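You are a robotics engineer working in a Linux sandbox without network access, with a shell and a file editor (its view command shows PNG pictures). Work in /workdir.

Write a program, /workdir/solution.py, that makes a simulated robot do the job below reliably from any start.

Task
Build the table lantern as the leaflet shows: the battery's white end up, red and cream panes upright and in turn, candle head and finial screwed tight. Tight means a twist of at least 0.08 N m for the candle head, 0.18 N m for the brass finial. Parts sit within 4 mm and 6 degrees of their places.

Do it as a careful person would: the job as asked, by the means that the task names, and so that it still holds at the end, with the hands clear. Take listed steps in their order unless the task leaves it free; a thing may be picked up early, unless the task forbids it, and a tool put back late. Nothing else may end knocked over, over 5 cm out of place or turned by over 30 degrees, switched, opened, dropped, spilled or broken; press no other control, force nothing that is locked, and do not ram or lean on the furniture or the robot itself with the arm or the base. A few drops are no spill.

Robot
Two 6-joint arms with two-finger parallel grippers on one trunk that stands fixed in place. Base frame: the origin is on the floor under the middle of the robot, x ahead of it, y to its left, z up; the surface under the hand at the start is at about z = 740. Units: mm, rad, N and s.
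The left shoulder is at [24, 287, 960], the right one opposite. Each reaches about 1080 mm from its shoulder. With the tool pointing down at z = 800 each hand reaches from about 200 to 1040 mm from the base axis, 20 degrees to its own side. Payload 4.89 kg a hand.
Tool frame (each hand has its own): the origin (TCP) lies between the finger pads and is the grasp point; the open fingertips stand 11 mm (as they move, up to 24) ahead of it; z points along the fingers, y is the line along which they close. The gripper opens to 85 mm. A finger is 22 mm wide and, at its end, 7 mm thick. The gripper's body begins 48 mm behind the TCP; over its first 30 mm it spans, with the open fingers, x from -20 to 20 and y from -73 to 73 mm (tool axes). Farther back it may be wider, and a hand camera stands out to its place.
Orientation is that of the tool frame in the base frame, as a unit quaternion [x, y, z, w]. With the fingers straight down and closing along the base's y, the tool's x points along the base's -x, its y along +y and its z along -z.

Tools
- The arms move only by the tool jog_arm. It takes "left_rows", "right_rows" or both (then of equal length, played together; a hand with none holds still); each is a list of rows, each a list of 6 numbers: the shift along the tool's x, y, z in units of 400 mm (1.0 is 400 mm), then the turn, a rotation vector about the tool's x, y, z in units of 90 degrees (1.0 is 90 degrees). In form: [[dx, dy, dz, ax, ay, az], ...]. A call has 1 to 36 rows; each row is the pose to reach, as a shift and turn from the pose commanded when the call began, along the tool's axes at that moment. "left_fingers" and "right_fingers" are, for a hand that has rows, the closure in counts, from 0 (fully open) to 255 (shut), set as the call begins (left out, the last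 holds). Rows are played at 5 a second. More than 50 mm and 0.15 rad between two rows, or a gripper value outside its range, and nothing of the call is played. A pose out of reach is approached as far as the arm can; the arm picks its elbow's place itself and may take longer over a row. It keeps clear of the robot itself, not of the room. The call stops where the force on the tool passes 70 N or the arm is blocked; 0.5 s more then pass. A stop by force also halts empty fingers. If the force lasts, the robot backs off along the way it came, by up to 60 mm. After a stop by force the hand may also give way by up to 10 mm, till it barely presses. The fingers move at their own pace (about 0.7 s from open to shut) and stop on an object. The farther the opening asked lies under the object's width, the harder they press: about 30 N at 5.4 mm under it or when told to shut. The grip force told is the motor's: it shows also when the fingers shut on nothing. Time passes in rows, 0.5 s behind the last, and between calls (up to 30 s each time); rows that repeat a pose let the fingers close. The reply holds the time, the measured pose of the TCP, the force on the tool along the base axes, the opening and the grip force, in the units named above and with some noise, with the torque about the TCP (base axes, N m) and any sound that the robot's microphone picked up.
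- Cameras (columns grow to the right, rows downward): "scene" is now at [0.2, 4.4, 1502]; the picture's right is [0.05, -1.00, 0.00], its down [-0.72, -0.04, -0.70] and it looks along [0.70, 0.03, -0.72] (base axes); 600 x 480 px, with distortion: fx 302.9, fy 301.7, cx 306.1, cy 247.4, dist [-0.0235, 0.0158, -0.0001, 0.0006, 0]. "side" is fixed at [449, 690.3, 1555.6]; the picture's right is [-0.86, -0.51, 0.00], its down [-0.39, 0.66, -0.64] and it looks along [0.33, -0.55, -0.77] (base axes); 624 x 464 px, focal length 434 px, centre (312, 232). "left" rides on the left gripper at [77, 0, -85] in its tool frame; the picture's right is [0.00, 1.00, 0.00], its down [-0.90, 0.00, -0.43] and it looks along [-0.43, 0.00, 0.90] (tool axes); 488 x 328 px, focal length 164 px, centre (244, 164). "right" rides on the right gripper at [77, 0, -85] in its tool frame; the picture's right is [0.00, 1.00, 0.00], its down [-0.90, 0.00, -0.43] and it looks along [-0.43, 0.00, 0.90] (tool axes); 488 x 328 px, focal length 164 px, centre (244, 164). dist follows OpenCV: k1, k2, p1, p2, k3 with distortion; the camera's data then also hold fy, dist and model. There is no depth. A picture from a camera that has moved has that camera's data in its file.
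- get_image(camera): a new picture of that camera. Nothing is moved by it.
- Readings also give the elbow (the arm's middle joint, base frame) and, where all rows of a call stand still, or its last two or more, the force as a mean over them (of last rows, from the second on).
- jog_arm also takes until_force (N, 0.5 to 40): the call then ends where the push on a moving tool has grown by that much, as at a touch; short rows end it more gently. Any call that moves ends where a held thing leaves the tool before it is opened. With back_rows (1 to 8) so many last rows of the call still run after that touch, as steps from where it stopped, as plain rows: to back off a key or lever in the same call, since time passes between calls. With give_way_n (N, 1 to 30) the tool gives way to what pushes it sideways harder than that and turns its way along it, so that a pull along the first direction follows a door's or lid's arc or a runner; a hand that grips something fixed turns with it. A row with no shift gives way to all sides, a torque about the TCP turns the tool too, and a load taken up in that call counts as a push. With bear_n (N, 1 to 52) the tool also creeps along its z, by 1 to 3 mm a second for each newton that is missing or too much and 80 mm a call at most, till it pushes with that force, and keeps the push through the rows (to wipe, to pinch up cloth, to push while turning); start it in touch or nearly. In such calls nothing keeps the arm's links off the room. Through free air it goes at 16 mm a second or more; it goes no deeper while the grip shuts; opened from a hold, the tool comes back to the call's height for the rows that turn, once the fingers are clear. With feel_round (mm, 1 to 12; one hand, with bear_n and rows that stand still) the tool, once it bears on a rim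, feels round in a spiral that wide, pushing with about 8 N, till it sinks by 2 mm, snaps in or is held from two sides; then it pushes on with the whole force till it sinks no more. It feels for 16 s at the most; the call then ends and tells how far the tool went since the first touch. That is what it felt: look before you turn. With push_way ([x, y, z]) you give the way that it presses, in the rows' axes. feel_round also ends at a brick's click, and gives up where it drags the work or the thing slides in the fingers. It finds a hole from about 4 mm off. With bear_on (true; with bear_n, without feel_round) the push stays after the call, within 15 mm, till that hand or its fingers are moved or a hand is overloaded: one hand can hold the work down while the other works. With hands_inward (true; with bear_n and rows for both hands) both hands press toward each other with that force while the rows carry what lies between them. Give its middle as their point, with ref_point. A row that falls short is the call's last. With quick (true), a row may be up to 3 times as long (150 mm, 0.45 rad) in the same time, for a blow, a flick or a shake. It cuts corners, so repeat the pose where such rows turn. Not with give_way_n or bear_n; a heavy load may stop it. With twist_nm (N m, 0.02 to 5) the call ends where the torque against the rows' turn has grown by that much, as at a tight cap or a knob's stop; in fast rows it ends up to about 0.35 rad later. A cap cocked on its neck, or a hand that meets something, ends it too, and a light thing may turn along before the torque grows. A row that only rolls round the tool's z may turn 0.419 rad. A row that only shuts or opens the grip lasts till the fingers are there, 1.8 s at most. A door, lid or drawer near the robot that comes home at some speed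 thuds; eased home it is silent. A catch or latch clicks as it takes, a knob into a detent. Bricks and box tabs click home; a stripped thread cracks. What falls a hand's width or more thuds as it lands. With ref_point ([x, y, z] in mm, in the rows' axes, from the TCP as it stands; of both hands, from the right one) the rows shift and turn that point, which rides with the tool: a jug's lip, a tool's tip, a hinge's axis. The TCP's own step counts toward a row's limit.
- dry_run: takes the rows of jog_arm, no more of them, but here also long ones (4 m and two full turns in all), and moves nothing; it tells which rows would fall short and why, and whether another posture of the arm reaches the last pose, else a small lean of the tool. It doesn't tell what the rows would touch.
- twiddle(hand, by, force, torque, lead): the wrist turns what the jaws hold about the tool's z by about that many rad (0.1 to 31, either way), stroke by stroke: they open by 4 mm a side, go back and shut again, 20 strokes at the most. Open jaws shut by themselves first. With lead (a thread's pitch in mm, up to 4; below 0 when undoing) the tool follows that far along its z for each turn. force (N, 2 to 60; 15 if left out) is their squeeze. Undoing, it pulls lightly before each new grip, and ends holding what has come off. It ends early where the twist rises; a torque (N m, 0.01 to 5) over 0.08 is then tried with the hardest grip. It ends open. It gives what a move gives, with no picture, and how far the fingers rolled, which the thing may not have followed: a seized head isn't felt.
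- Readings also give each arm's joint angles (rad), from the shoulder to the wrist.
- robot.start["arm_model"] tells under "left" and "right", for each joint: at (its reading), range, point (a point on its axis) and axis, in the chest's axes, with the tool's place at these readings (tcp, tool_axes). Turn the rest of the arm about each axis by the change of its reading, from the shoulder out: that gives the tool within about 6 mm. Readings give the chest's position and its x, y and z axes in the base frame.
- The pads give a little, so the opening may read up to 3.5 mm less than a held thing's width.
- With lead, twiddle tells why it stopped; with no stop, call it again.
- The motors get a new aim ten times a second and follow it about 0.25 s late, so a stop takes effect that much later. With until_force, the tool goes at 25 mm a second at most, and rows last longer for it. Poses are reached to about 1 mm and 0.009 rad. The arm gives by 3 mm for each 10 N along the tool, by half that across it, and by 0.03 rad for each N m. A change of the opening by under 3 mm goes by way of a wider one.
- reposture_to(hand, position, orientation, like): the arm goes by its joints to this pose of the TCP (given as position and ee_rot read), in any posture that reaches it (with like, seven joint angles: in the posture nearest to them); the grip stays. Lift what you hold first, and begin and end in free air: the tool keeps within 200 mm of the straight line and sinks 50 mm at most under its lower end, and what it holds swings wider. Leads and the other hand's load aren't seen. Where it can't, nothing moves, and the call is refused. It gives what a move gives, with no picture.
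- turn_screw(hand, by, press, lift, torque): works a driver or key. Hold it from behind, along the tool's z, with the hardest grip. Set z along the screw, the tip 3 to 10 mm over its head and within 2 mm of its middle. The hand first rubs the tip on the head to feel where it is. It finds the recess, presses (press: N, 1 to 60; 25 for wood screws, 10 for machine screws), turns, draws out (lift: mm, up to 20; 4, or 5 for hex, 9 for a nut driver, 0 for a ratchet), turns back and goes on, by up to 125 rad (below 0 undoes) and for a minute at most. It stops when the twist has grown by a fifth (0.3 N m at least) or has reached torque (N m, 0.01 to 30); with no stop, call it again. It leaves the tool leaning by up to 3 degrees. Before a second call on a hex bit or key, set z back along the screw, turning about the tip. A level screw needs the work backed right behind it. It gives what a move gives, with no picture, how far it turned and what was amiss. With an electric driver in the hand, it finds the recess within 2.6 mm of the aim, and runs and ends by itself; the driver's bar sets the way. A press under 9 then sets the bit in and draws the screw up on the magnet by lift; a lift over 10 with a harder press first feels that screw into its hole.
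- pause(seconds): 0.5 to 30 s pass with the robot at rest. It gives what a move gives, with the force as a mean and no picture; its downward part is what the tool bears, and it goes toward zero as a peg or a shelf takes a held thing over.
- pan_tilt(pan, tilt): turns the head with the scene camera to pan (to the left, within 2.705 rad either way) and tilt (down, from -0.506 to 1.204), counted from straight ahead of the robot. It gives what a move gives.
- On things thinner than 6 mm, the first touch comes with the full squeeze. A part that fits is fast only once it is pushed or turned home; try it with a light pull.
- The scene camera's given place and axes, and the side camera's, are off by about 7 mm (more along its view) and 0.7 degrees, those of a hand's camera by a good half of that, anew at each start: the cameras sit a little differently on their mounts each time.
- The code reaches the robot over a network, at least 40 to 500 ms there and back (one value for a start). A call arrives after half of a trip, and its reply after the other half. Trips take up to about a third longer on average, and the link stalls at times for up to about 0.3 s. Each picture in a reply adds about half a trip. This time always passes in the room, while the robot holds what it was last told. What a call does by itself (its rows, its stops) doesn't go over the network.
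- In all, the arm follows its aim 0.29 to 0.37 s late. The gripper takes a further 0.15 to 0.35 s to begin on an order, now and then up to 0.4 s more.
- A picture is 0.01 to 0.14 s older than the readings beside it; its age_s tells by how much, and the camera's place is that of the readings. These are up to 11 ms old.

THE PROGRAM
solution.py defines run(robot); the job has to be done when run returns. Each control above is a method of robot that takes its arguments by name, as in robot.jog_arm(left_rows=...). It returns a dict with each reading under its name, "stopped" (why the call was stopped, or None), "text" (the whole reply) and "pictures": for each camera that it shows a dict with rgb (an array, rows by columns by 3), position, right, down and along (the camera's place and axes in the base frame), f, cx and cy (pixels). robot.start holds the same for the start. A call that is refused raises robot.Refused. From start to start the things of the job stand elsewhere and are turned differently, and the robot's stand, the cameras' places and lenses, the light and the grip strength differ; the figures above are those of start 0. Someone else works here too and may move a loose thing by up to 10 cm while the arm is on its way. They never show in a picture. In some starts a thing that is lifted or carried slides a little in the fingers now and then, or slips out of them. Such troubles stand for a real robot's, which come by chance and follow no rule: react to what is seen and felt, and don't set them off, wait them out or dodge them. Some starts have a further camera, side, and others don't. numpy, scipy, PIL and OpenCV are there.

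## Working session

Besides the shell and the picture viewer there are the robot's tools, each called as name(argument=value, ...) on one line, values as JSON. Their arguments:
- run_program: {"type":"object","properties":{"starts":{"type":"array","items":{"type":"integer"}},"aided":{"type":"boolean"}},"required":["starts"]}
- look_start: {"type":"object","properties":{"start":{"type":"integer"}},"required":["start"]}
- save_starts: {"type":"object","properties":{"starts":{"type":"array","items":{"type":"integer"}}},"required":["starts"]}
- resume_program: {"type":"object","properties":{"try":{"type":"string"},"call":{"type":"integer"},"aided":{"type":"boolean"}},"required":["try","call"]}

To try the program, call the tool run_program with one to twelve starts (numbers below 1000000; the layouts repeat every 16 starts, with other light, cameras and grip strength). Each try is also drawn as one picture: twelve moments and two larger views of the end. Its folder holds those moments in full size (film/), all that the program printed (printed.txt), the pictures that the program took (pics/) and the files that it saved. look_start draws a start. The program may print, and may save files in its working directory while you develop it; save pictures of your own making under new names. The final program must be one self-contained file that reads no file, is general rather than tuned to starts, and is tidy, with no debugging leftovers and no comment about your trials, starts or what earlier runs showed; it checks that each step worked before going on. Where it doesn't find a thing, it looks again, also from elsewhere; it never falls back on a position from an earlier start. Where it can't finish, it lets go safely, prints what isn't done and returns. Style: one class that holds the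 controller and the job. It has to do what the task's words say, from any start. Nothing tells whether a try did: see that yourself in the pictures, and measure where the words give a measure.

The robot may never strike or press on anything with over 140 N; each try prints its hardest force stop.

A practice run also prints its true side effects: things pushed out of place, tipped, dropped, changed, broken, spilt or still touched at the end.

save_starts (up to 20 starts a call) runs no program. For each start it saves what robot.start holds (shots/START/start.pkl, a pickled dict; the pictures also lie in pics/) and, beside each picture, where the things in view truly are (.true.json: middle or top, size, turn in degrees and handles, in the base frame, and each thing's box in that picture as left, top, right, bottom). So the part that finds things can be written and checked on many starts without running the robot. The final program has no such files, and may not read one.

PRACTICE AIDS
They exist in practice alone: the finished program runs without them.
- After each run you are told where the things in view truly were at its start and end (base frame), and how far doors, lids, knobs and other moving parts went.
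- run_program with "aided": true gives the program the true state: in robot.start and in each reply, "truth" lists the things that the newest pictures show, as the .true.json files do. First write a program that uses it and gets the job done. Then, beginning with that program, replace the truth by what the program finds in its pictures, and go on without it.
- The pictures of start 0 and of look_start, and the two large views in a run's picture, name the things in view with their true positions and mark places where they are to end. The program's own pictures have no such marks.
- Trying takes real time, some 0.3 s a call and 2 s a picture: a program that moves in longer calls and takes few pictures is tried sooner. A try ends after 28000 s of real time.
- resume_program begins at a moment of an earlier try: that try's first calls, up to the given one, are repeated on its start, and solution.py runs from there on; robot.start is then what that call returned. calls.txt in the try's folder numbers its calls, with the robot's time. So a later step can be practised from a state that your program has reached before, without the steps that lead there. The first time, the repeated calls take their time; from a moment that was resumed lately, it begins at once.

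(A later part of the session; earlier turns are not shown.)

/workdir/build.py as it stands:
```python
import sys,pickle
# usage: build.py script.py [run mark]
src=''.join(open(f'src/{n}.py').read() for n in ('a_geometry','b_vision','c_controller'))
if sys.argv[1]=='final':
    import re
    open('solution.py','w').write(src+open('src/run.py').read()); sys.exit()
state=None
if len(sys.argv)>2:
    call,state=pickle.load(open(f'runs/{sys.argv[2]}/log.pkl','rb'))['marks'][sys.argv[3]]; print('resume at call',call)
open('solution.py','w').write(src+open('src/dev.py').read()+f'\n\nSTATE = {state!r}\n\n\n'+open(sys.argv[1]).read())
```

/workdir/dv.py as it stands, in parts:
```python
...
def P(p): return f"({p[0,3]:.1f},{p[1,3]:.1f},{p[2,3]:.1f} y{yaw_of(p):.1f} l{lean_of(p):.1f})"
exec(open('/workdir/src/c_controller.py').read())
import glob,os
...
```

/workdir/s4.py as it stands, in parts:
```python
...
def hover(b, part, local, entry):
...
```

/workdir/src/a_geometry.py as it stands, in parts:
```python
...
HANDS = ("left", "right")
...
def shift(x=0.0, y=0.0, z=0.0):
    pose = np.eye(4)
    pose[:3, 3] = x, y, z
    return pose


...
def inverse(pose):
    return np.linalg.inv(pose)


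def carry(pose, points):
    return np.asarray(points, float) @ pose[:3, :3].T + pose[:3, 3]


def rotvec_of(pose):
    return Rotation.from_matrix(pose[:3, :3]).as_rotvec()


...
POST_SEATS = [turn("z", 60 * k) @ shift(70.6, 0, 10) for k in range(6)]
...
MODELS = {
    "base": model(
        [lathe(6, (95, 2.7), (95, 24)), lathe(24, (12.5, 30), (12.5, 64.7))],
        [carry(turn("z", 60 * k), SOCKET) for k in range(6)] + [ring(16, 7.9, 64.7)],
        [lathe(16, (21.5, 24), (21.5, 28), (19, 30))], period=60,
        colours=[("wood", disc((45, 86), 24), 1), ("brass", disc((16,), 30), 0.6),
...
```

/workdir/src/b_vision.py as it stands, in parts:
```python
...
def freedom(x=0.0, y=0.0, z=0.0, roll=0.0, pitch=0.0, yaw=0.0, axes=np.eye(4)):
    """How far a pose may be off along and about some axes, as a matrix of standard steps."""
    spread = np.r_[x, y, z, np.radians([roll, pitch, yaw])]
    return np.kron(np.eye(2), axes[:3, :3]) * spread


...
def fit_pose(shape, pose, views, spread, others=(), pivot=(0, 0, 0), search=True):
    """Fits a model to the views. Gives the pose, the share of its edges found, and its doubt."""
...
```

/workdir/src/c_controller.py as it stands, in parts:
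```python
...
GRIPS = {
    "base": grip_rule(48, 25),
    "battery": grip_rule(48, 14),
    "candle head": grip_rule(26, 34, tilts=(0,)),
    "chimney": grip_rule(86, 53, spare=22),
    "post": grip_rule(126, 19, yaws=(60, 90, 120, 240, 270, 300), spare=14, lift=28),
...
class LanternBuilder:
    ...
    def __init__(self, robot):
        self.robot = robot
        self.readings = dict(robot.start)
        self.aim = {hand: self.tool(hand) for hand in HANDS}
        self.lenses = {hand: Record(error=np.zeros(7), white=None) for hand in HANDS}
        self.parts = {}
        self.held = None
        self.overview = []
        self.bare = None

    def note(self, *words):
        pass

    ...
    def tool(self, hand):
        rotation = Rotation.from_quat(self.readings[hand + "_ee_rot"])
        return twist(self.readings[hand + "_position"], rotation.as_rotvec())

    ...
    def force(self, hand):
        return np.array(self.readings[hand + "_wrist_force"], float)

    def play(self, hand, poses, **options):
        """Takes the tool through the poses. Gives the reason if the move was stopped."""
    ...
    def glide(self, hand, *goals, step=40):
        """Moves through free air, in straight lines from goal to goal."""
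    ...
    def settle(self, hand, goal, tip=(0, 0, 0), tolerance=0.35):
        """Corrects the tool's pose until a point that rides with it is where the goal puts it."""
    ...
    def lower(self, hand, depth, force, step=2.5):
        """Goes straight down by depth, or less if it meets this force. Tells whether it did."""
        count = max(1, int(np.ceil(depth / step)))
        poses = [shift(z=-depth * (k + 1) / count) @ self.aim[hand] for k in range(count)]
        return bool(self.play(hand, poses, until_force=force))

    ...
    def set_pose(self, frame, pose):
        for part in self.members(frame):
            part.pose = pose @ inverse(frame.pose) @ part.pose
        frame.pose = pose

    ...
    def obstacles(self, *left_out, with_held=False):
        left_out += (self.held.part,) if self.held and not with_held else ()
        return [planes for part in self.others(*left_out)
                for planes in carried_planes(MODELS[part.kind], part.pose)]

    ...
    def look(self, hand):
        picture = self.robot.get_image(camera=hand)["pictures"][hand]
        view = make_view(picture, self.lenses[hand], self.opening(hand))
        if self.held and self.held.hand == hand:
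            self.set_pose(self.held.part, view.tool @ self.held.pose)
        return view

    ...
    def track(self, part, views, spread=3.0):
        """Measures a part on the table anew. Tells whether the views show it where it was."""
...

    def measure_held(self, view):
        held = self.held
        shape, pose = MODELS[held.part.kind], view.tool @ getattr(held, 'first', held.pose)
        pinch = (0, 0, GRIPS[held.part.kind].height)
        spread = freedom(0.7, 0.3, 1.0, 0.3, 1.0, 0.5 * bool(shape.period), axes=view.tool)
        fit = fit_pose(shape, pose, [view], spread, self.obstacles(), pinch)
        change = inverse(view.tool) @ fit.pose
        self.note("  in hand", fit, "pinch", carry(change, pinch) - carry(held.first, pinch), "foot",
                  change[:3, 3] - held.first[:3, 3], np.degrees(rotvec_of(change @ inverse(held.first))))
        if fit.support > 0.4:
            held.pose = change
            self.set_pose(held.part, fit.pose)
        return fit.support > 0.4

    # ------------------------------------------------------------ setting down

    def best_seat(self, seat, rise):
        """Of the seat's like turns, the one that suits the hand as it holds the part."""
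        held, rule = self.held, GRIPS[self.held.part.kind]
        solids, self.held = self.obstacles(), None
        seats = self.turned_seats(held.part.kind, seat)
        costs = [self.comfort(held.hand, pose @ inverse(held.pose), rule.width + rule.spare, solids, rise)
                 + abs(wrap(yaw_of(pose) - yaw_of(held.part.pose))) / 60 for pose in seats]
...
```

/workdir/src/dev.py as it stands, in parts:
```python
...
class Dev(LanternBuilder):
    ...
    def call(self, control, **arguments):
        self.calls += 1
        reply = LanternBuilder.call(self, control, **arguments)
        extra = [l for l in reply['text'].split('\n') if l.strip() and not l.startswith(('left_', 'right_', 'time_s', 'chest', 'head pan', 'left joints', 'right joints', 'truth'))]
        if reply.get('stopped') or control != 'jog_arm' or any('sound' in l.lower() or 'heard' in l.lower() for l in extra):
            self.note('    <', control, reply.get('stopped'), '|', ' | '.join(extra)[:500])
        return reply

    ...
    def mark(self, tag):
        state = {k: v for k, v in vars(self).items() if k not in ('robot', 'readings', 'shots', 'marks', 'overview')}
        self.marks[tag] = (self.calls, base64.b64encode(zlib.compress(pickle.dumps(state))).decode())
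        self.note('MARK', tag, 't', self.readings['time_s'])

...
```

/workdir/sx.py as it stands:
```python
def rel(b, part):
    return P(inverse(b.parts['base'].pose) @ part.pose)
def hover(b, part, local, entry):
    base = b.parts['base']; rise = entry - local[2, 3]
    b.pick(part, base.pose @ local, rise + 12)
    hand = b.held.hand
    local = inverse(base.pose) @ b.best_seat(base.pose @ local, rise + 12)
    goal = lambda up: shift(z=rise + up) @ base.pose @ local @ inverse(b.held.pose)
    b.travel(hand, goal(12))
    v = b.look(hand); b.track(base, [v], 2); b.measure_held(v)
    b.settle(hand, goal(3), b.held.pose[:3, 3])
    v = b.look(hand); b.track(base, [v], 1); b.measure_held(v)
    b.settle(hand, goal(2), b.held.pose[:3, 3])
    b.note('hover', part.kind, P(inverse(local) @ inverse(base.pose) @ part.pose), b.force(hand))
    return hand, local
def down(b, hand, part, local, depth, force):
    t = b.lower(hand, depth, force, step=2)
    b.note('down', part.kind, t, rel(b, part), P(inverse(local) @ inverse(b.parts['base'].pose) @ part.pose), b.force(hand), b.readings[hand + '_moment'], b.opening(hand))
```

resume_program(try="011_start0", call=321)

```text
start 0: the program ran to its end; ended at 997 s after 69 calls; force stops 0; side effects: none; picture: runs/012_start0/film.png
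truly, at the start (base frame, mm): lantern base middle [824.0, 188.0, 772.0], turned 15.0 degrees; lantern post middle [831.0, 492.0, 817.0], turned 179.0 degrees; red lantern pane middle [857.0, 36.0, 808.0], turned -2.0 degrees; lantern post middle [829.0, 422.0, 817.0], turned 179.0 degrees; cream lantern pane middle [853.0, -69.0, 808.0], turned -2.0 degrees; lantern post middle [827.0, 352.0, 817.0], turned 179.0 degrees; red lantern pane middle [856.0, 1.0, 808.0], turned -2.0 degrees; lantern post middle [885.0, 491.0, 817.0], turned 179.0 degrees; cream lantern pane middle [852.0, -104.0, 808.0], turned -2.0 degrees; lantern post middle [883.0, 421.0, 817.0], turned 179.0 degrees; red lantern pane middle [855.0, -34.0, 808.0], turned -2.0 degrees; lantern post middle [881.0, 351.0, 817.0], turned 179.0 degrees; cream lantern pane middle [851.0, -139.0, 808.0], turned -2.0 degrees; blue battery middle [986.0, 448.0, 764.0], turned -65.0 degrees; frosted chimney middle [614.0, 111.0, 790.0], turned 4.0 degrees; lantern crown middle [652.0, 408.0, 779.0], turned -94.0 degrees
truly, at the end (base frame, mm): lantern base middle [665.0, -20.0, 772.0], turned -32.0 degrees; lantern post middle [831.0, 492.0, 817.0], turned 179.0 degrees; red lantern pane middle [857.0, 36.0, 808.0], turned -2.0 degrees; lantern post middle [829.0, 422.0, 817.0], turned 179.0 degrees; cream lantern pane middle [853.0, -69.0, 808.0], turned -2.0 degrees; lantern post middle [722.0, -90.0, 825.0], turned -30.0 degrees; red lantern pane middle [856.0, 1.0, 808.0], turned -2.0 degrees; lantern post middle [885.0, 491.0, 817.0], turned 179.0 degrees; cream lantern pane middle [852.0, -104.0, 808.0], turned -2.0 degrees; lantern post middle [883.0, 421.0, 817.0], turned 179.0 degrees;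 red lantern pane middle [855.0, -34.0, 808.0], turned -2.0 degrees; lantern post middle [881.0, 351.0, 817.0], turned 179.0 degrees; cream lantern pane middle [851.0, -139.0, 808.0], turned -2.0 degrees; frosted chimney middle [664.0, -20.0, 816.0], turned 2.0 degrees; lantern crown middle [652.0, 408.0, 779.0], turned -94.0 degrees; lantern roof middle [656.0, -245.0, 763.0], turned -134.0 degrees
still [ 0.02  2.18 15.  ] [-2.45  1.41  6.62] 903.2
still [ 0.02  2.08 14.9 ] [-2.45  1.41  6.62] 904.9
still [ 0.02  2.08 15.  ] [-2.45  1.41  6.62] 906.6
still [ 0.02  2.08 15.  ] [-2.45  1.41  6.62] 908.5
x
[[ 0.3  0.9  1.   1.   1.8  2.   2.9  3.   1.8  1.8  1.8  1.8  0.6  0.6 -0.1  0.  -1.4 -2.1 -2.  -1.3 -0.4 -0.1  0.   0.9]
 [ 2.2  1.   1.3  1.3  1.4  1.4  1.4  1.4  1.1  1.1  1.1  1.1  1.4  1.4  0.1  0.2  1.2  1.1  1.3  1.2  1.2  1.3  0.6  0.4]
 [14.4 14.1 13.  13.  13.1 13.1 13.5 13.6 13.3 13.3 13.3 13.3 12.4 12.4 12.4 12.4 13.2 12.3 12.3 12.2 12.4 12.4 12.5 13.5]]
y
[[-0.5 -0.5  0.5  0.7  0.6  0.4  1.2  1.4  0.3  0.5  0.5  0.5  0.6 -0.4  0.2  0.4  0.3  0.5 -0.4 -0.7 -0.8 -0.   0.2  0.2]
 [ 1.8  1.7  1.4  2.4  2.4  3.7  4.6  4.6  3.4  2.6  1.6  1.6  1.6  0.6  0.7  0.7 -0.5 -1.5 -1.4 -0.4 -0.5  0.5  0.6  0.6]
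 [13.1 13.1 13.1 13.3 13.3 13.2 13.3 13.3 13.2 13.4 13.2 13.2 13.2 13.2 12.4 12.2 13.2 13.4 13.2 13.2 13.2 13.3 13.3 13.3]]
z
[[ 0.3  0.3  0.3  0.2  0.4 -0.8  0.5  0.1 -0.6 -0.7]
 [ 0.6  0.4  0.7  0.4  1.6  1.5  1.5  1.8  1.6  2.5]
 [11.2 10.3  9.5  8.1  6.4  3.2  2.2  1.  -0.9 -2. ]]
up
[[-0.1  0.3  0.5  0.3  0.2 -0.6]
 [ 1.6  1.8  1.7  1.6  0.8  1.6]
 [ 0.2  3.3  6.5  8.4 10.1 12.8]]
```

```bash
cd /workdir && head -5 runs/012_start0/printed.txt | cut -c1-200; sed -n '316,326p' runs/012_start0/calls.txt; head -4 runs/012_start0/calls.txt; ls runs/012_start0/film; python3 -c "
import cv2
im=cv2.imread('runs/012_start0/film.png'); print(im.shape); cv2.imwrite('v/a.png',cv2.resize(im,None,fx=1500/im.shape[1],fy=1500/im.shape[1],interpolation=cv2.INTER_AREA))"
```

```text
still [ 0.02  2.18 15.  ] [-2.45  1.41  6.62] 903.2
still [ 0.02  2.08 14.9 ] [-2.45  1.41  6.62] 904.9
still [ 0.02  2.08 15.  ] [-2.45  1.41  6.62] 906.6
still [ 0.02  2.08 15.  ] [-2.45  1.41  6.62] 908.5
x
316 891.3 s jog_arm
317 893.2 s jog_arm
318 893.7 s get_image
319 895.9 s jog_arm
320 898.7 s jog_arm
321 899.3 s get_image
322 903.2 s jog_arm
323 904.9 s jog_arm
324 906.6 s jog_arm
325 908.5 s jog_arm
326 910.2 s jog_arm
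1 1.4 s jog_arm
2 3.7 s jog_arm
3 7.6 s jog_arm
4 11.7 s jog_arm
00_669s.png
01_743s.png
02_743s.png
03_783s.png
04_828s.png
05_828s.png
06_877s.png
07_877s.png
08_924s.png
09_973s.png
10_973s.png
11_997s.png
(1000, 1280, 3)
```

View /workdir/v/a.png

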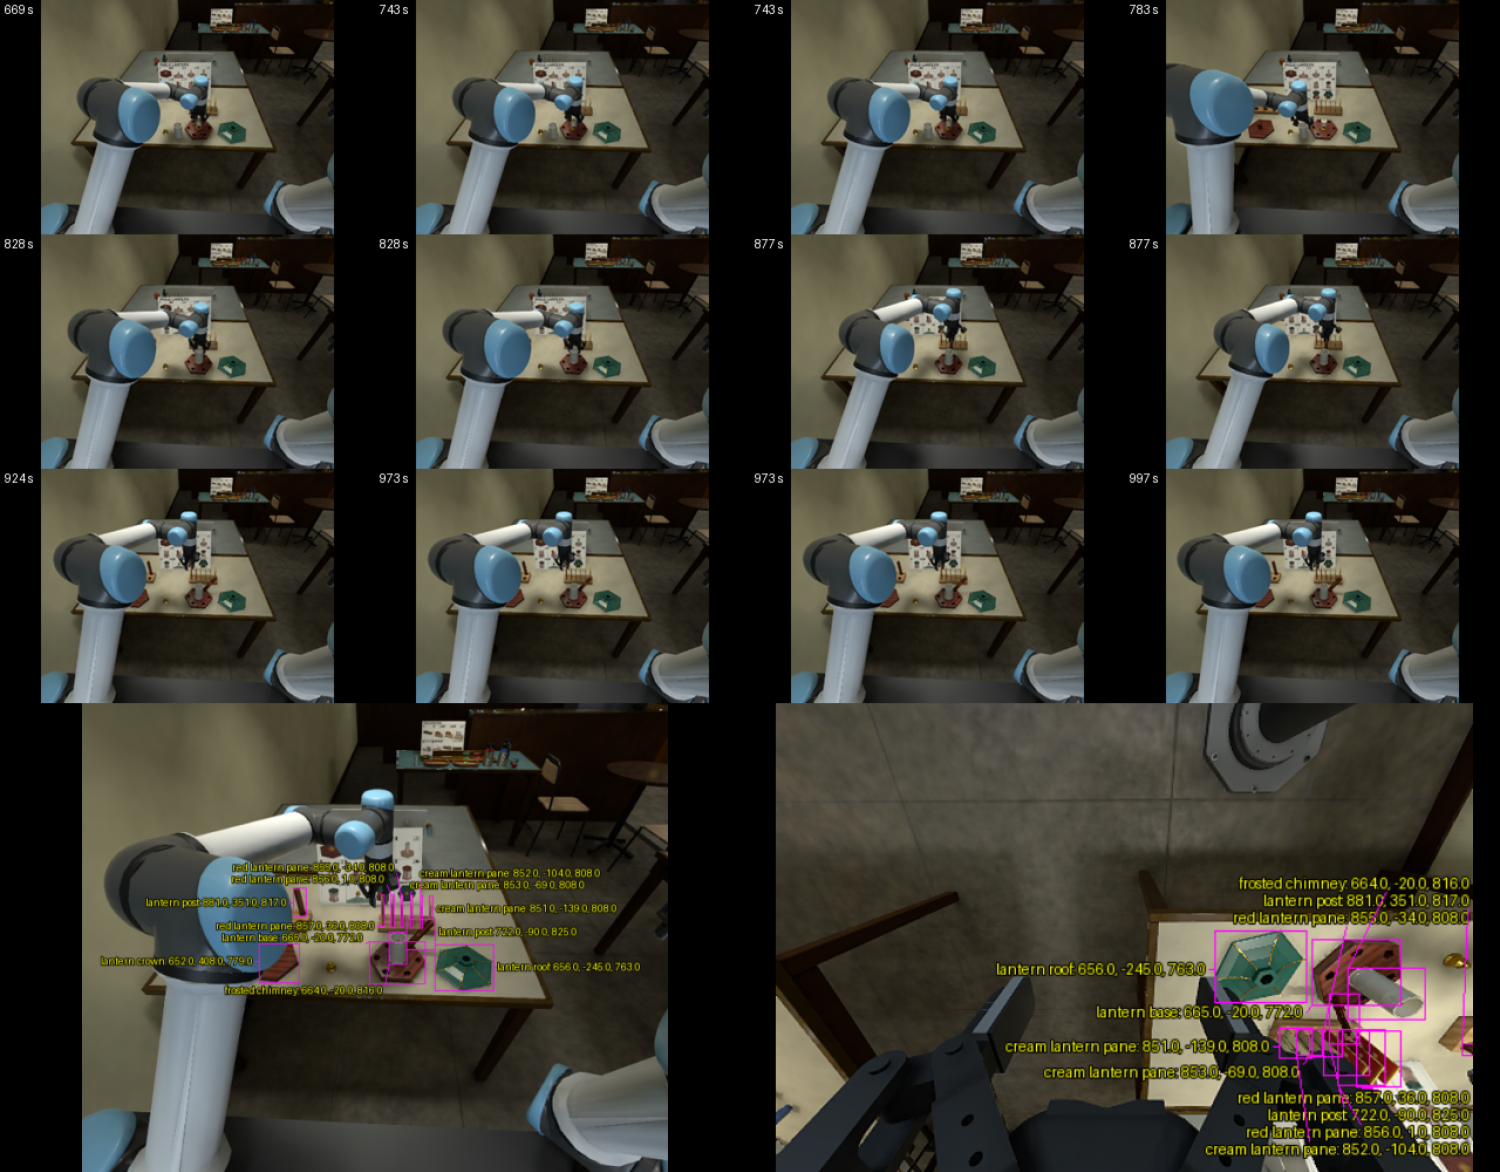

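```bash
cd /workdir && python3 - <<'E'
c=open('src/c_controller.py').read()
i=c.index('    def measure_held');j=c.index('    # ------------------------------------------------------------ setting down')
c=c[:i]+'''    def measure_held(self, view):
        """Measures the part in the fingers; takes it to have slid only if that fits clearly better."""
        held = self.held
        shape, pose = MODELS[held.part.kind], view.tool @ held.pose
        pinch, solids = (0, 0, GRIPS[held.part.kind].height), self.obstacles()
        yaw = 0.4 * bool(shape.period)
        still = freedom(0.25, 0.25, 0.25, 0.12, 0.08, yaw, axes=view.tool)
        sunk = still + freedom(z=5)
        swung = freedom(1.5, 0.3, 5, 0.3, 3, yaw, axes=view.tool)
        fits = [fit_pose(shape, pose, [view], spread, solids, pinch, search=spread is not still)
                for spread in (still, sunk, swung)]
        fit = fits[int(np.argmax([fit.support - 0.06 * k for k, fit in enumerate(fits)]))]
        for one in fits:
            change = inverse(view.tool) @ one.pose
            self.note("  in hand", "*" if one is fit else " ", one, "pinch", carry(change, pinch) - carry(held.first, pinch), "foot",
                      change[:3, 3] - held.first[:3, 3], np.degrees(rotvec_of(change @ inverse(held.first))))
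        if fit.support > 0.4:
            held.pose = inverse(view.tool) @ fit.pose
            self.set_pose(held.part, fit.pose)
        return fit.support > 0.4

'''+c[j:]
open('src/c_controller.py','w').write(c)
d=open('src/dev.py').read()
d=d.replace("        self.overview = []\n\n    def dump","        self.overview = []\n        self.aim = {hand: self.tool(hand) for hand in HANDS}\n\n    def dump")
d=d.replace("reply.get('stopped'), '|', ' | '.join(extra)[:500])","' | '.join(extra).replace('the force on the tool changed by as much as was asked; the commanded pose now lies on the row\\'s line, as far along as the tool got', 'touch')[:400])")
open('src/dev.py','w').write(d)
E
cat sx.py > s4.py; cat >> s4.py <<'E'
def script(b):
    base = b.parts['base']
    b.parts['chimney'].pose = base.pose @ shift(z=26)
    part = b.parts['post 0']
    hand, local = hover(b, part, POST_SEATS[0], 24)
    b.mark('post hover')
    err = lambda: (inverse(local) @ inverse(base.pose) @ part.pose)[:3, 3]
    goal = lambda x, y, z: base.pose @ local @ shift(x, y, z) @ inverse(b.held.pose)
    for x, y in [(0, 0), (1, 0), (-1, 0), (0, 1), (0, -1), (2, 0), (-2, 0), (0, 2), (0, -2), (1, 1), (-1, -1), (1, -1), (-1, 1), (0, 0)]:
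        b.settle(hand, goal(x, y, 16), b.held.pose[:3, 3])
        e0 = err()
        t = b.lower(hand, e0[2] - 9, 3, step=1.5)
        print('PECK', (x, y), e0, t, err(), b.force(hand), b.readings[hand + '_moment'])
        b.glide(hand, shift(z=17 - err()[2]) @ b.aim[hand], step=5)
    v = b.look(hand); b.track(base, [v], 1); b.measure_held(v)
    for x, y in [(2.5, 0), (0, 2.5), (-2, -2)]:
        b.settle(hand, goal(x, y, 16), b.held.pose[:3, 3])
        b.lower(hand, 6, 3, step=1.5); e0 = err()
        b.play(hand, [b.aim[hand]] * 2, bear_n=10, feel_round=4)
        print('FEEL', (x, y), e0, err(), b.force(hand), b.readings[hand + '_moment'], b.readings['text'][-400:].replace('\n', ' | '))
        b.aim[hand] = b.tool(hand)
        v = b.look(hand); b.track(base, [v], 1); b.measure_held(v)
        b.glide(hand, shift(z=18 - err()[2]) @ b.aim[hand], step=5)
E
python3 build.py s4.py 011_start0 'chimney'
```

```text
resume at call 291
```

resume_program(try="011_start0", call=291)

```text
start 0: the program ran to its end; ended at 1156 s after 178 calls; force stops 0; side effects: lantern post is still touched; picture: runs/013_start0/film.png
truly, at the start (base frame, mm): lantern base middle [824.0, 188.0, 772.0], turned 15.0 degrees; lantern post middle [831.0, 492.0, 817.0], turned 179.0 degrees; red lantern pane middle [857.0, 36.0, 808.0], turned -2.0 degrees; lantern post middle [829.0, 422.0, 817.0], turned 179.0 degrees; cream lantern pane middle [853.0, -69.0, 808.0], turned -2.0 degrees; lantern post middle [827.0, 352.0, 817.0], turned 179.0 degrees; red lantern pane middle [856.0, 1.0, 808.0], turned -2.0 degrees; lantern post middle [885.0, 491.0, 817.0], turned 179.0 degrees; cream lantern pane middle [852.0, -104.0, 808.0], turned -2.0 degrees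; lantern post middle [883.0, 421.0, 817.0], turned 179.0 degrees; red lantern pane middle [855.0, -34.0, 808.0], turned -2.0 degrees; lantern post middle [881.0, 351.0, 817.0], turned 179.0 degrees; cream lantern pane middle [851.0, -139.0, 808.0], turned -2.0 degrees; blue battery middle [986.0, 448.0, 764.0], turned -65.0 degrees; frosted chimney middle [614.0, 111.0, 790.0], turned 4.0 degrees; lantern crown middle [652.0, 408.0, 779.0], turned -94.0 degrees
truly, at the end (base frame, mm): lantern base middle [665.0, -20.0, 772.0], turned -32.0 degrees; lantern post middle [831.0, 492.0, 817.0], turned 179.0 degrees; red lantern pane middle [857.0, 36.0, 808.0], turned -2.0 degrees; lantern post middle [829.0, 422.0, 817.0], turned 179.0 degrees; cream lantern pane middle [853.0, -69.0, 808.0], turned -2.0 degrees; lantern post middle [725.0, -57.0, 840.0], turned -33.0 degrees; red lantern pane middle [856.0, 1.0, 808.0], turned -2.0 degrees; lantern post middle [885.0, 491.0, 817.0], turned 179.0 degrees; cream lantern pane middle [852.0, -104.0, 808.0], turned -2.0 degrees; lantern post middle [883.0, 421.0, 817.0], turned 179.0 degrees; red lantern pane middle [855.0, -34.0, 808.0], turned -2.0 degrees; lantern post middle [881.0, 351.0, 817.0], turned 179.0 degrees; cream lantern pane middle [851.0, -139.0, 808.0], turned -2.0 degrees; frosted chimney middle [664.0, -20.0, 816.0], turned 2.0 degrees; lantern crown middle [652.0, 408.0, 779.0], turned -94.0 degrees; lantern roof middle [656.0, -245.0, 763.0], turned -134.0 degrees
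-32.6 l0.5) s0.78 n48 pinch [-0.46  0.34 -0.29] foot [-0.52  0.05 -0.3 ] [ 0.14 -0.03 -0.37]
[446]   in hand   (724.7,-56.0,750.2 y-32.6 l0.5) s0.78 n47 pinch [-0.78  0.34  0.03] foot [-0.87  0.15  0.03] [ 0.09 -0.04 -0.37]
[455]     < jog_arm stopped in row 3 (left hand): touch
FEEL (0, 2.5) [ 0.32  1.2  16.12] [ 0.66 -0.12 -1.78] [0.6 0.2 7.1] [0.06, -0.13, 0.01]  85.3 | right_gripper_force: 0.0 | right_joint angles: [-0.703, -0.283, 0.0, 1.868, 1.58, 1.571, -0.698] | right_elbow: [-25.5, -337.3, 1366.6] | left joints allow a turn about the tool's z of: [4.363, -1.571] | the left tool went since the first touch: [-0.2, -0.3, -1.7] | chest position: [-0.2, -0.1, 960.0] | chest axes: [[1.0, 0.0, 0.0002], [0.0, 1.0, 0.0], [-0.0002, 0.0, 1.0]] | head pan, tilt: [0.051, 0.801]
[457]   track base 0.44 (664.2,-18.8,740.0 y-32.5 l0.0) s0.87 n142 [-0.   -0.17]
[457]   in hand * (724.1,-56.4,748.8 y-33.7 l0.3) s0.76 n49 pinch [-0.86  0.24 -0.6 ] foot [-0.9  -0.08 -0.6 ] [ 0.14 -0.02 -0.32]
[457]   in hand   (723.9,-56.7,750.0 y-33.6 l0.3) s0.78 n49 pinch [-0.47  0.31 -1.71] foot [-0.53 -0.03 -1.71] [ 0.16 -0.03 -0.43]
[457]   in hand   (724.2,-56.4,749.8 y-33.6 l0.3) s0.79 n49 pinch [-0.64  0.31 -1.56] foot [-0.97 -0.19 -1.56] [ 0.23 -0.15 -0.41]
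[466]     < jog_arm stopped in row 4 (left hand): touch
[467]     < jog_arm the left tool went since the first touch: [3.8, 0.6, -17.1] | stopped in row 2 (left hand): it sank and bears again, or is held from two sides; the commanded pose is now the measured one
FEEL (-2, -2) [-2.72 -2.85 14.9 ] [ 0.57  0.77 -2.48] [ 0.5 -1.1  1.8] [-0.01, 0.03, 0.01] 5.5, -337.3, 1366.6] | left joints allow a turn about the tool's z of: [4.363, -1.571] | the left tool went since the first touch: [3.8, 0.6, -17.1] | chest position: [-0.1, -0.1, 960.0] | chest axes: [[1.0, 0.0, 0.0], [0.0, 1.0, 0.0], [0.0, 0.0, 1.0]] | head pan, tilt: [0.051, 0.801] | stopped in row 2 (left hand): it sank and bears again, or is held from two sides; the commanded pose is now the measured one
[468]   track base 0.44 (664.1,-18.9,740.0 y-32.5 l0.0) s0.85 n140 [-0.08 -0.08]
[468]   in hand * (724.8,-55.9,748.2 y-32.7 l0.6) s0.72 n49 pinch [-1.24  0.18 -0.97] foot [-1.26 -0.14 -0.97] [ 0.15 -0.01 -0.25]
[468]   in hand   (724.6,-56.2,749.4 y-32.6 l0.6) s0.77 n49 pinch [-0.86  0.25 -2.26] foot [-0.91 -0.1  -2.26] [ 0.16 -0.02 -0.37]
[468]   in hand   (725.6,-54.8,749.5 y-32.6 l1.3) s0.77 n49 pinch [-1.04  0.27 -2.26] foot [-2.62 -0.17 -2.28] [ 0.2  -0.72 -0.38]
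```

```bash
cd /workdir && grep -v "track base\|candidate\|stopped in row" runs/013_start0/printed.txt | cut -c1-170 | head -48; grep -n "FEEL\|went since" runs/013_start0/printed.txt | cut -c1-200
```

```text
[291] plan post ('left', 0, 90, 33)
[294]   track post rack 0.71 (856.6,421.9,740.0 y-1.5 l0.0) s0.73 n270 [-3.01  0.47]
[296]   in rack (827.8,352.8,746.0 y178.3 l0.0) s0.75 n58 [-0.02  0.14  0.  ]
[304]   gripped 18.9 29.8 [-0.3 -0.3 -0.9]
[305]   lifted 18.9 [-0.6  0.1  0.2]
[306]   in hand * (827.8,354.1,774.6 y178.4 l0.0) s0.62 n65 pinch [-0.07  0.2  -0.03] foot [-0.07  0.08 -0.03] [ 0.05 -0.   -0.11]
[306]   in hand   (827.9,354.1,774.8 y178.4 l0.0) s0.61 n65 pinch [-0.05  0.23 -0.22] foot [-0.06  0.1  -0.22] [ 0.06 -0.   -0.11]
[306]   in hand   (826.9,361.4,774.2 y178.4 l3.5) s0.54 n69 pinch [-0.37  0.08  0.66] foot [ 7.22 -1.03  0.46] [ 0.51  3.45 -0.07]
[309]   in hand * (723.5,-55.7,778.4 y-32.0 l0.3) s0.74 n66 pinch [-0.26  0.34 -0.11] foot [-0.31  0.19 -0.11] [ 0.07 -0.02 -0.2 ]
[309]   in hand   (723.5,-55.7,778.6 y-32.0 l0.3) s0.73 n66 pinch [-0.18  0.35 -0.28] foot [-0.23  0.19 -0.28] [ 0.08 -0.02 -0.22]
[309]   in hand   (721.2,-61.2,778.0 y-32.1 l3.0) s0.77 n68 pinch [-0.45  0.18  0.52] foot [ 5.58 -0.82  0.4 ] [ 0.45  2.74 -0.2 ]
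[317]   in hand * (725.1,-57.5,767.2 y-32.0 l0.3) s0.74 n64 pinch [-0.28  0.32 -0.12] foot [-0.31 -0.08 -0.12] [ 0.18 -0.01 -0.29]
[317]   in hand   (725.1,-57.5,767.2 y-32.0 l0.4) s0.74 n64 pinch [-0.27  0.31 -0.16] foot [-0.3  -0.09 -0.16] [ 0.19 -0.01 -0.29]
[317]   in hand   (723.0,-60.2,766.9 y-32.0 l1.9) s0.75 n66 pinch [-0.35  0.35  0.21] foot [3.13 0.3  0.18] [ 0.02  1.58 -0.28]
[321] hover post (-0.1,0.0,15.5 y-0.1 l0.2) [ 0.1 -0.2 -0.3]
[321] MARK post hover t 901.2
PECK (0, 0) [ 1.08 -0.76 16.91] False [ 0.23 -0.56  8.71] [-0.3 -0.8 -0.6] [0.02, 0.05, 0.02]
PECK (1, 0) [ 0.64 -1.08 15.71] False [ 0.63 -0.85  9.72] [-1.1  1.1 -0.5] [0.04, 0.04, -0.02]
PECK (-1, 0) [-1.29  0.16 15.82] True [-0.65 -0.3  14.11] [ 0.7 -1.6 -0.6] [-0.12, -0.03, 0.02]
PECK (0, 1) [ 0.21  1.13 16.82] True [-0.5  -0.   12.62] [ 0.6 -0.2 -0.5] [-0.03, -0.01, 0.02]
PECK (0, -1) [ 0.45 -0.73 16.12] True [ 0.22 -1.18 12.72] [-0.4 -0.4 -0.1] [0.04, 0.04, -0.02]
PECK (2, 0) [ 2.42 -0.06 15.72] True [ 2.5  -0.3  15.62] [-0.5 -0.1  0. ] [-0.01, 0.03, 0.01]
PECK (-2, 0) [-2.74  0.56 16.92] True [-2.96  0.54 15.92] [-0.2 -0.2  0.2] [0.0, -0.02, 0.01]
PECK (0, 2) [ 0.62  1.28 16.72] True [ 0.84  0.4  13.12] [-0.3 -1.1  0.5] [-0.12, 0.06, -0.02]
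PECK (0, -2) [ 0.51 -2.46 15.52] True [ 0.95 -2.57 14.92] [0.2 1.1 1. ] [0.07, 0.0, 0.0]
PECK (1, 1) [ 0.74  0.53 16.22] False [ 0.35 -0.23  8.02] [-1.  -0.3  0.7] [-0.02, 0.02, 0.03]
PECK (-1, -1) [-1.18 -0.86 15.32] False [-0.26 -0.63  9.72] [ 1.2 -1.7  1.3] [-0.17, -0.15, 0.02]
PECK (1, -1) [ 0.89 -1.27 16.12] True [ 0.58 -0.47 13.12] [ 0.   0.5 -0.2] [0.05, 0.01, 0.02]
PECK (-1, 1) [-0.96  1.46 16.02] True [-1.05  0.53 14.62] [ 0.3 -0.2 -0.4] [-0.02, 0.01, -0.02]
PECK (0, 0) [ 0.5   0.6  17.22] False [-0.35  0.31  8.02] [-0.4 -1.7  0.5] [-0.17, 0.01, 0.03]
[436]   in hand * (725.0,-55.2,767.5 y-32.3 l0.4) s0.75 n64 pinch [-0.45  0.33 -0.21] foot [-0.51  0.01 -0.21] [ 0.15 -0.03 -0.35]
[436]   in hand   (725.0,-55.2,767.7 y-32.3 l0.4) s0.75 n64 pinch [-0.36  0.34 -0.43] foot [-0.43  0.01 -0.43] [ 0.15 -0.03 -0.38]
[436]   in hand   (723.1,-59.6,767.8 y-32.3 l1.7) s0.77 n68 pinch [ 0.16  0.21 -0.51] foot [ 4.33 -0.74 -0.56] [ 0.43  1.9  -0.36]
[446]   in hand * (724.6,-56.3,750.4 y-32.6 l0.5) s0.77 n48 pinch [-0.48  0.33 -0.23] foot [-0.54  0.04 -0.23] [ 0.13 -0.03 -0.36]
[446]   in hand   (724.6,-56.3,750.5 y-32.6 l0.5) s0.78 n48 pinch [-0.46  0.34 -0.29] foot [-0.52  0.05 -0.3 ] [ 0.14 -0.03 -0.37]
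[446]   in hand   (724.7,-56.0,750.2 y-32.6 l0.5) s0.78 n47 pinch [-0.78  0.34  0.03] foot [-0.87  0.15  0.03] [ 0.09 -0.04 -0.37]
FEEL (0, 2.5) [ 0.32  1.2  16.12] [ 0.66 -0.12 -1.78] [0.6 0.2 7.1] [0.06, -0.13, 0.01]  85.3 | right_gripper_force: 0.0 | right_joint angles: [-0.703, -0.283, 0.0, 1.868
[457]   in hand * (724.1,-56.4,748.8 y-33.7 l0.3) s0.76 n49 pinch [-0.86  0.24 -0.6 ] foot [-0.9  -0.08 -0.6 ] [ 0.14 -0.02 -0.32]
[457]   in hand   (723.9,-56.7,750.0 y-33.6 l0.3) s0.78 n49 pinch [-0.47  0.31 -1.71] foot [-0.53 -0.03 -1.71] [ 0.16 -0.03 -0.43]
[457]   in hand   (724.2,-56.4,749.8 y-33.6 l0.3) s0.79 n49 pinch [-0.64  0.31 -1.56] foot [-0.97 -0.19 -1.56] [ 0.23 -0.15 -0.41]
[468]   in hand * (724.8,-55.9,748.2 y-32.7 l0.6) s0.72 n49 pinch [-1.24  0.18 -0.97] foot [-1.26 -0.14 -0.97] [ 0.15 -0.01 -0.25]
[468]   in hand   (724.6,-56.2,749.4 y-32.6 l0.6) s0.77 n49 pinch [-0.86  0.25 -2.26] foot [-0.91 -0.1  -2.26] [ 0.16 -0.02 -0.37]
[468]   in hand   (725.6,-54.8,749.5 y-32.6 l1.3) s0.77 n49 pinch [-1.04  0.27 -2.26] foot [-2.62 -0.17 -2.28] [ 0.2  -0.72 -0.38]
47:[445]     < jog_arm the left tool went since the first touch: [-0.4, 0.2, -15.3] | stopped in row 2 (left hand): it sank and bears again, or is held from two sides; the commanded pose is now the me
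48:FEEL (2.5, 0) [ 2.06 -0.29 15.41] [0.89 0.27 0.02] [-0.2 -0.5  1.3] [0.0, 0.01, 0.02] 7.3, 1366.6] | left joints allow a turn about the tool's z of: [4.363, -1.571] | the left tool went since the f
54:FEEL (0, 2.5) [ 0.32  1.2  16.12] [ 0.66 -0.12 -1.78] [0.6 0.2 7.1] [0.06, -0.13, 0.01]  85.3 | right_gripper_force: 0.0 | right_joint angles: [-0.703, -0.283, 0.0, 1.868, 1.58, 1.571, -0.698] | ri
60:[467]     < jog_arm the left tool went since the first touch: [3.8, 0.6, -17.1] | stopped in row 2 (left hand): it sank and bears again, or is held from two sides; the commanded pose is now the mea
61:FEEL (-2, -2) [-2.72 -2.85 14.9 ] [ 0.57  0.77 -2.48] [ 0.5 -1.1  1.8] [-0.01, 0.03, 0.01] 5.5, -337.3, 1366.6] | left joints allow a turn about the tool's z of: [4.363, -1.571] | the left tool wen
```

```bash
cd /workdir; ls; wc -l src/*.py; cat build.py; cat src/dev.py
```

```text
build.py
c1.py
cal0.py
cal1.py
crop.py
dv.py
lens0.pkl
lib0.py
lib1.py
m1.py
m2.py
m3.py
m4.py
mont.py
mount0_left.npy
mount0_right.npy
pics
runs
s1.py
s2.py
s3.py
s4.py
shots
show.py
solution.py
src
start0
sv.py
sx.py
t1.py
t10.py
t2.py
t3.py
t4.py
t5.py
t6.py
t7.py
t8.py
t9.py
truth.py
v
vis0.py
  360 src/a_geometry.py
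  293 src/b_vision.py
  481 src/c_controller.py
   61 src/dev.py
 1195 total
import sys,pickle
# usage: build.py script.py [run mark]
src=''.join(open(f'src/{n}.py').read() for n in ('a_geometry','b_vision','c_controller'))
if sys.argv[1]=='final':
    import re
    open('solution.py','w').write(src+open('src/run.py').read()); sys.exit()
state=None
if len(sys.argv)>2:
    call,state=pickle.load(open(f'runs/{sys.argv[2]}/log.pkl','rb'))['marks'][sys.argv[3]]; print('resume at call',call)
open('solution.py','w').write(src+open('src/dev.py').read()+f'\n\nSTATE = {state!r}\n\n\n'+open(sys.argv[1]).read())


import pickle, base64, zlib, traceback, time
np.set_printoptions(suppress=True, linewidth=200, precision=2)


def P(p):
    return f"({p[0,3]:.1f},{p[1,3]:.1f},{p[2,3]:.1f} y{yaw_of(p):.1f} l{lean_of(p):.1f})"


class Dev(LanternBuilder):
    def __init__(self, robot):
        self.calls = 0; self.shots = []; self.marks = {}
        LanternBuilder.__init__(self, robot)

    def note(self, *words):
        print(f"[{self.calls}]", *[(f"{P(w.pose)} s{w.support:.2f} n{w.seen:.0f}" if isinstance(w, Record) else w) for w in words])

    def call(self, control, **arguments):
        self.calls += 1
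        reply = LanternBuilder.call(self, control, **arguments)
        extra = [l for l in reply['text'].split('\n') if l.strip() and not l.startswith(('left_', 'right_', 'time_s', 'chest', 'head pan', 'left joints', 'right joints', 'truth'))]
        if reply.get('stopped') or control != 'jog_arm' or any('sound' in l.lower() or 'heard' in l.lower() for l in extra):
            self.note('    <', control, ' | '.join(extra).replace('the force on the tool changed by as much as was asked; the commanded pose now lies on the row\'s line, as far along as the tool got', 'touch')[:400])
        return reply

    def look(self, hand):
        self.calls += 1
        view = LanternBuilder.look(self, hand)
        self.shots.append(dict(call=self.calls, hand=hand, told=view.told, f=view.f, centre=view.centre, opening=self.opening(hand),
                               error=self.lenses[hand].error.copy(), white=self.lenses[hand].white,
                               held=self.held and (self.name(self.held.part), self.held.hand, self.held.pose.copy()),
                               parts={n: (p.kind, p.pose.copy(), p.frame and self.name(p.frame)) for n, p in self.parts.items()}))
        return view

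    def name(self, part):
        return next(n for n, p in self.parts.items() if p is part)

    def mark(self, tag):
        state = {k: v for k, v in vars(self).items() if k not in ('robot', 'readings', 'shots', 'marks', 'overview')}
        self.marks[tag] = (self.calls, base64.b64encode(zlib.compress(pickle.dumps(state))).decode())
        self.note('MARK', tag, 't', self.readings['time_s'])

    def restore(self, blob):
        vars(self).update(pickle.loads(zlib.decompress(base64.b64decode(blob))))
        self.overview = []
        self.aim = {hand: self.tool(hand) for hand in HANDS}

    def dump(self):
        pickle.dump(dict(shots=self.shots, marks=self.marks), open('log.pkl', 'wb'))


def run(robot):
    b = Dev(robot)
    if STATE:
        b.restore(STATE)
    try:
        script(b)
    except Exception:
        print(traceback.format_exc())
    b.dump()
```

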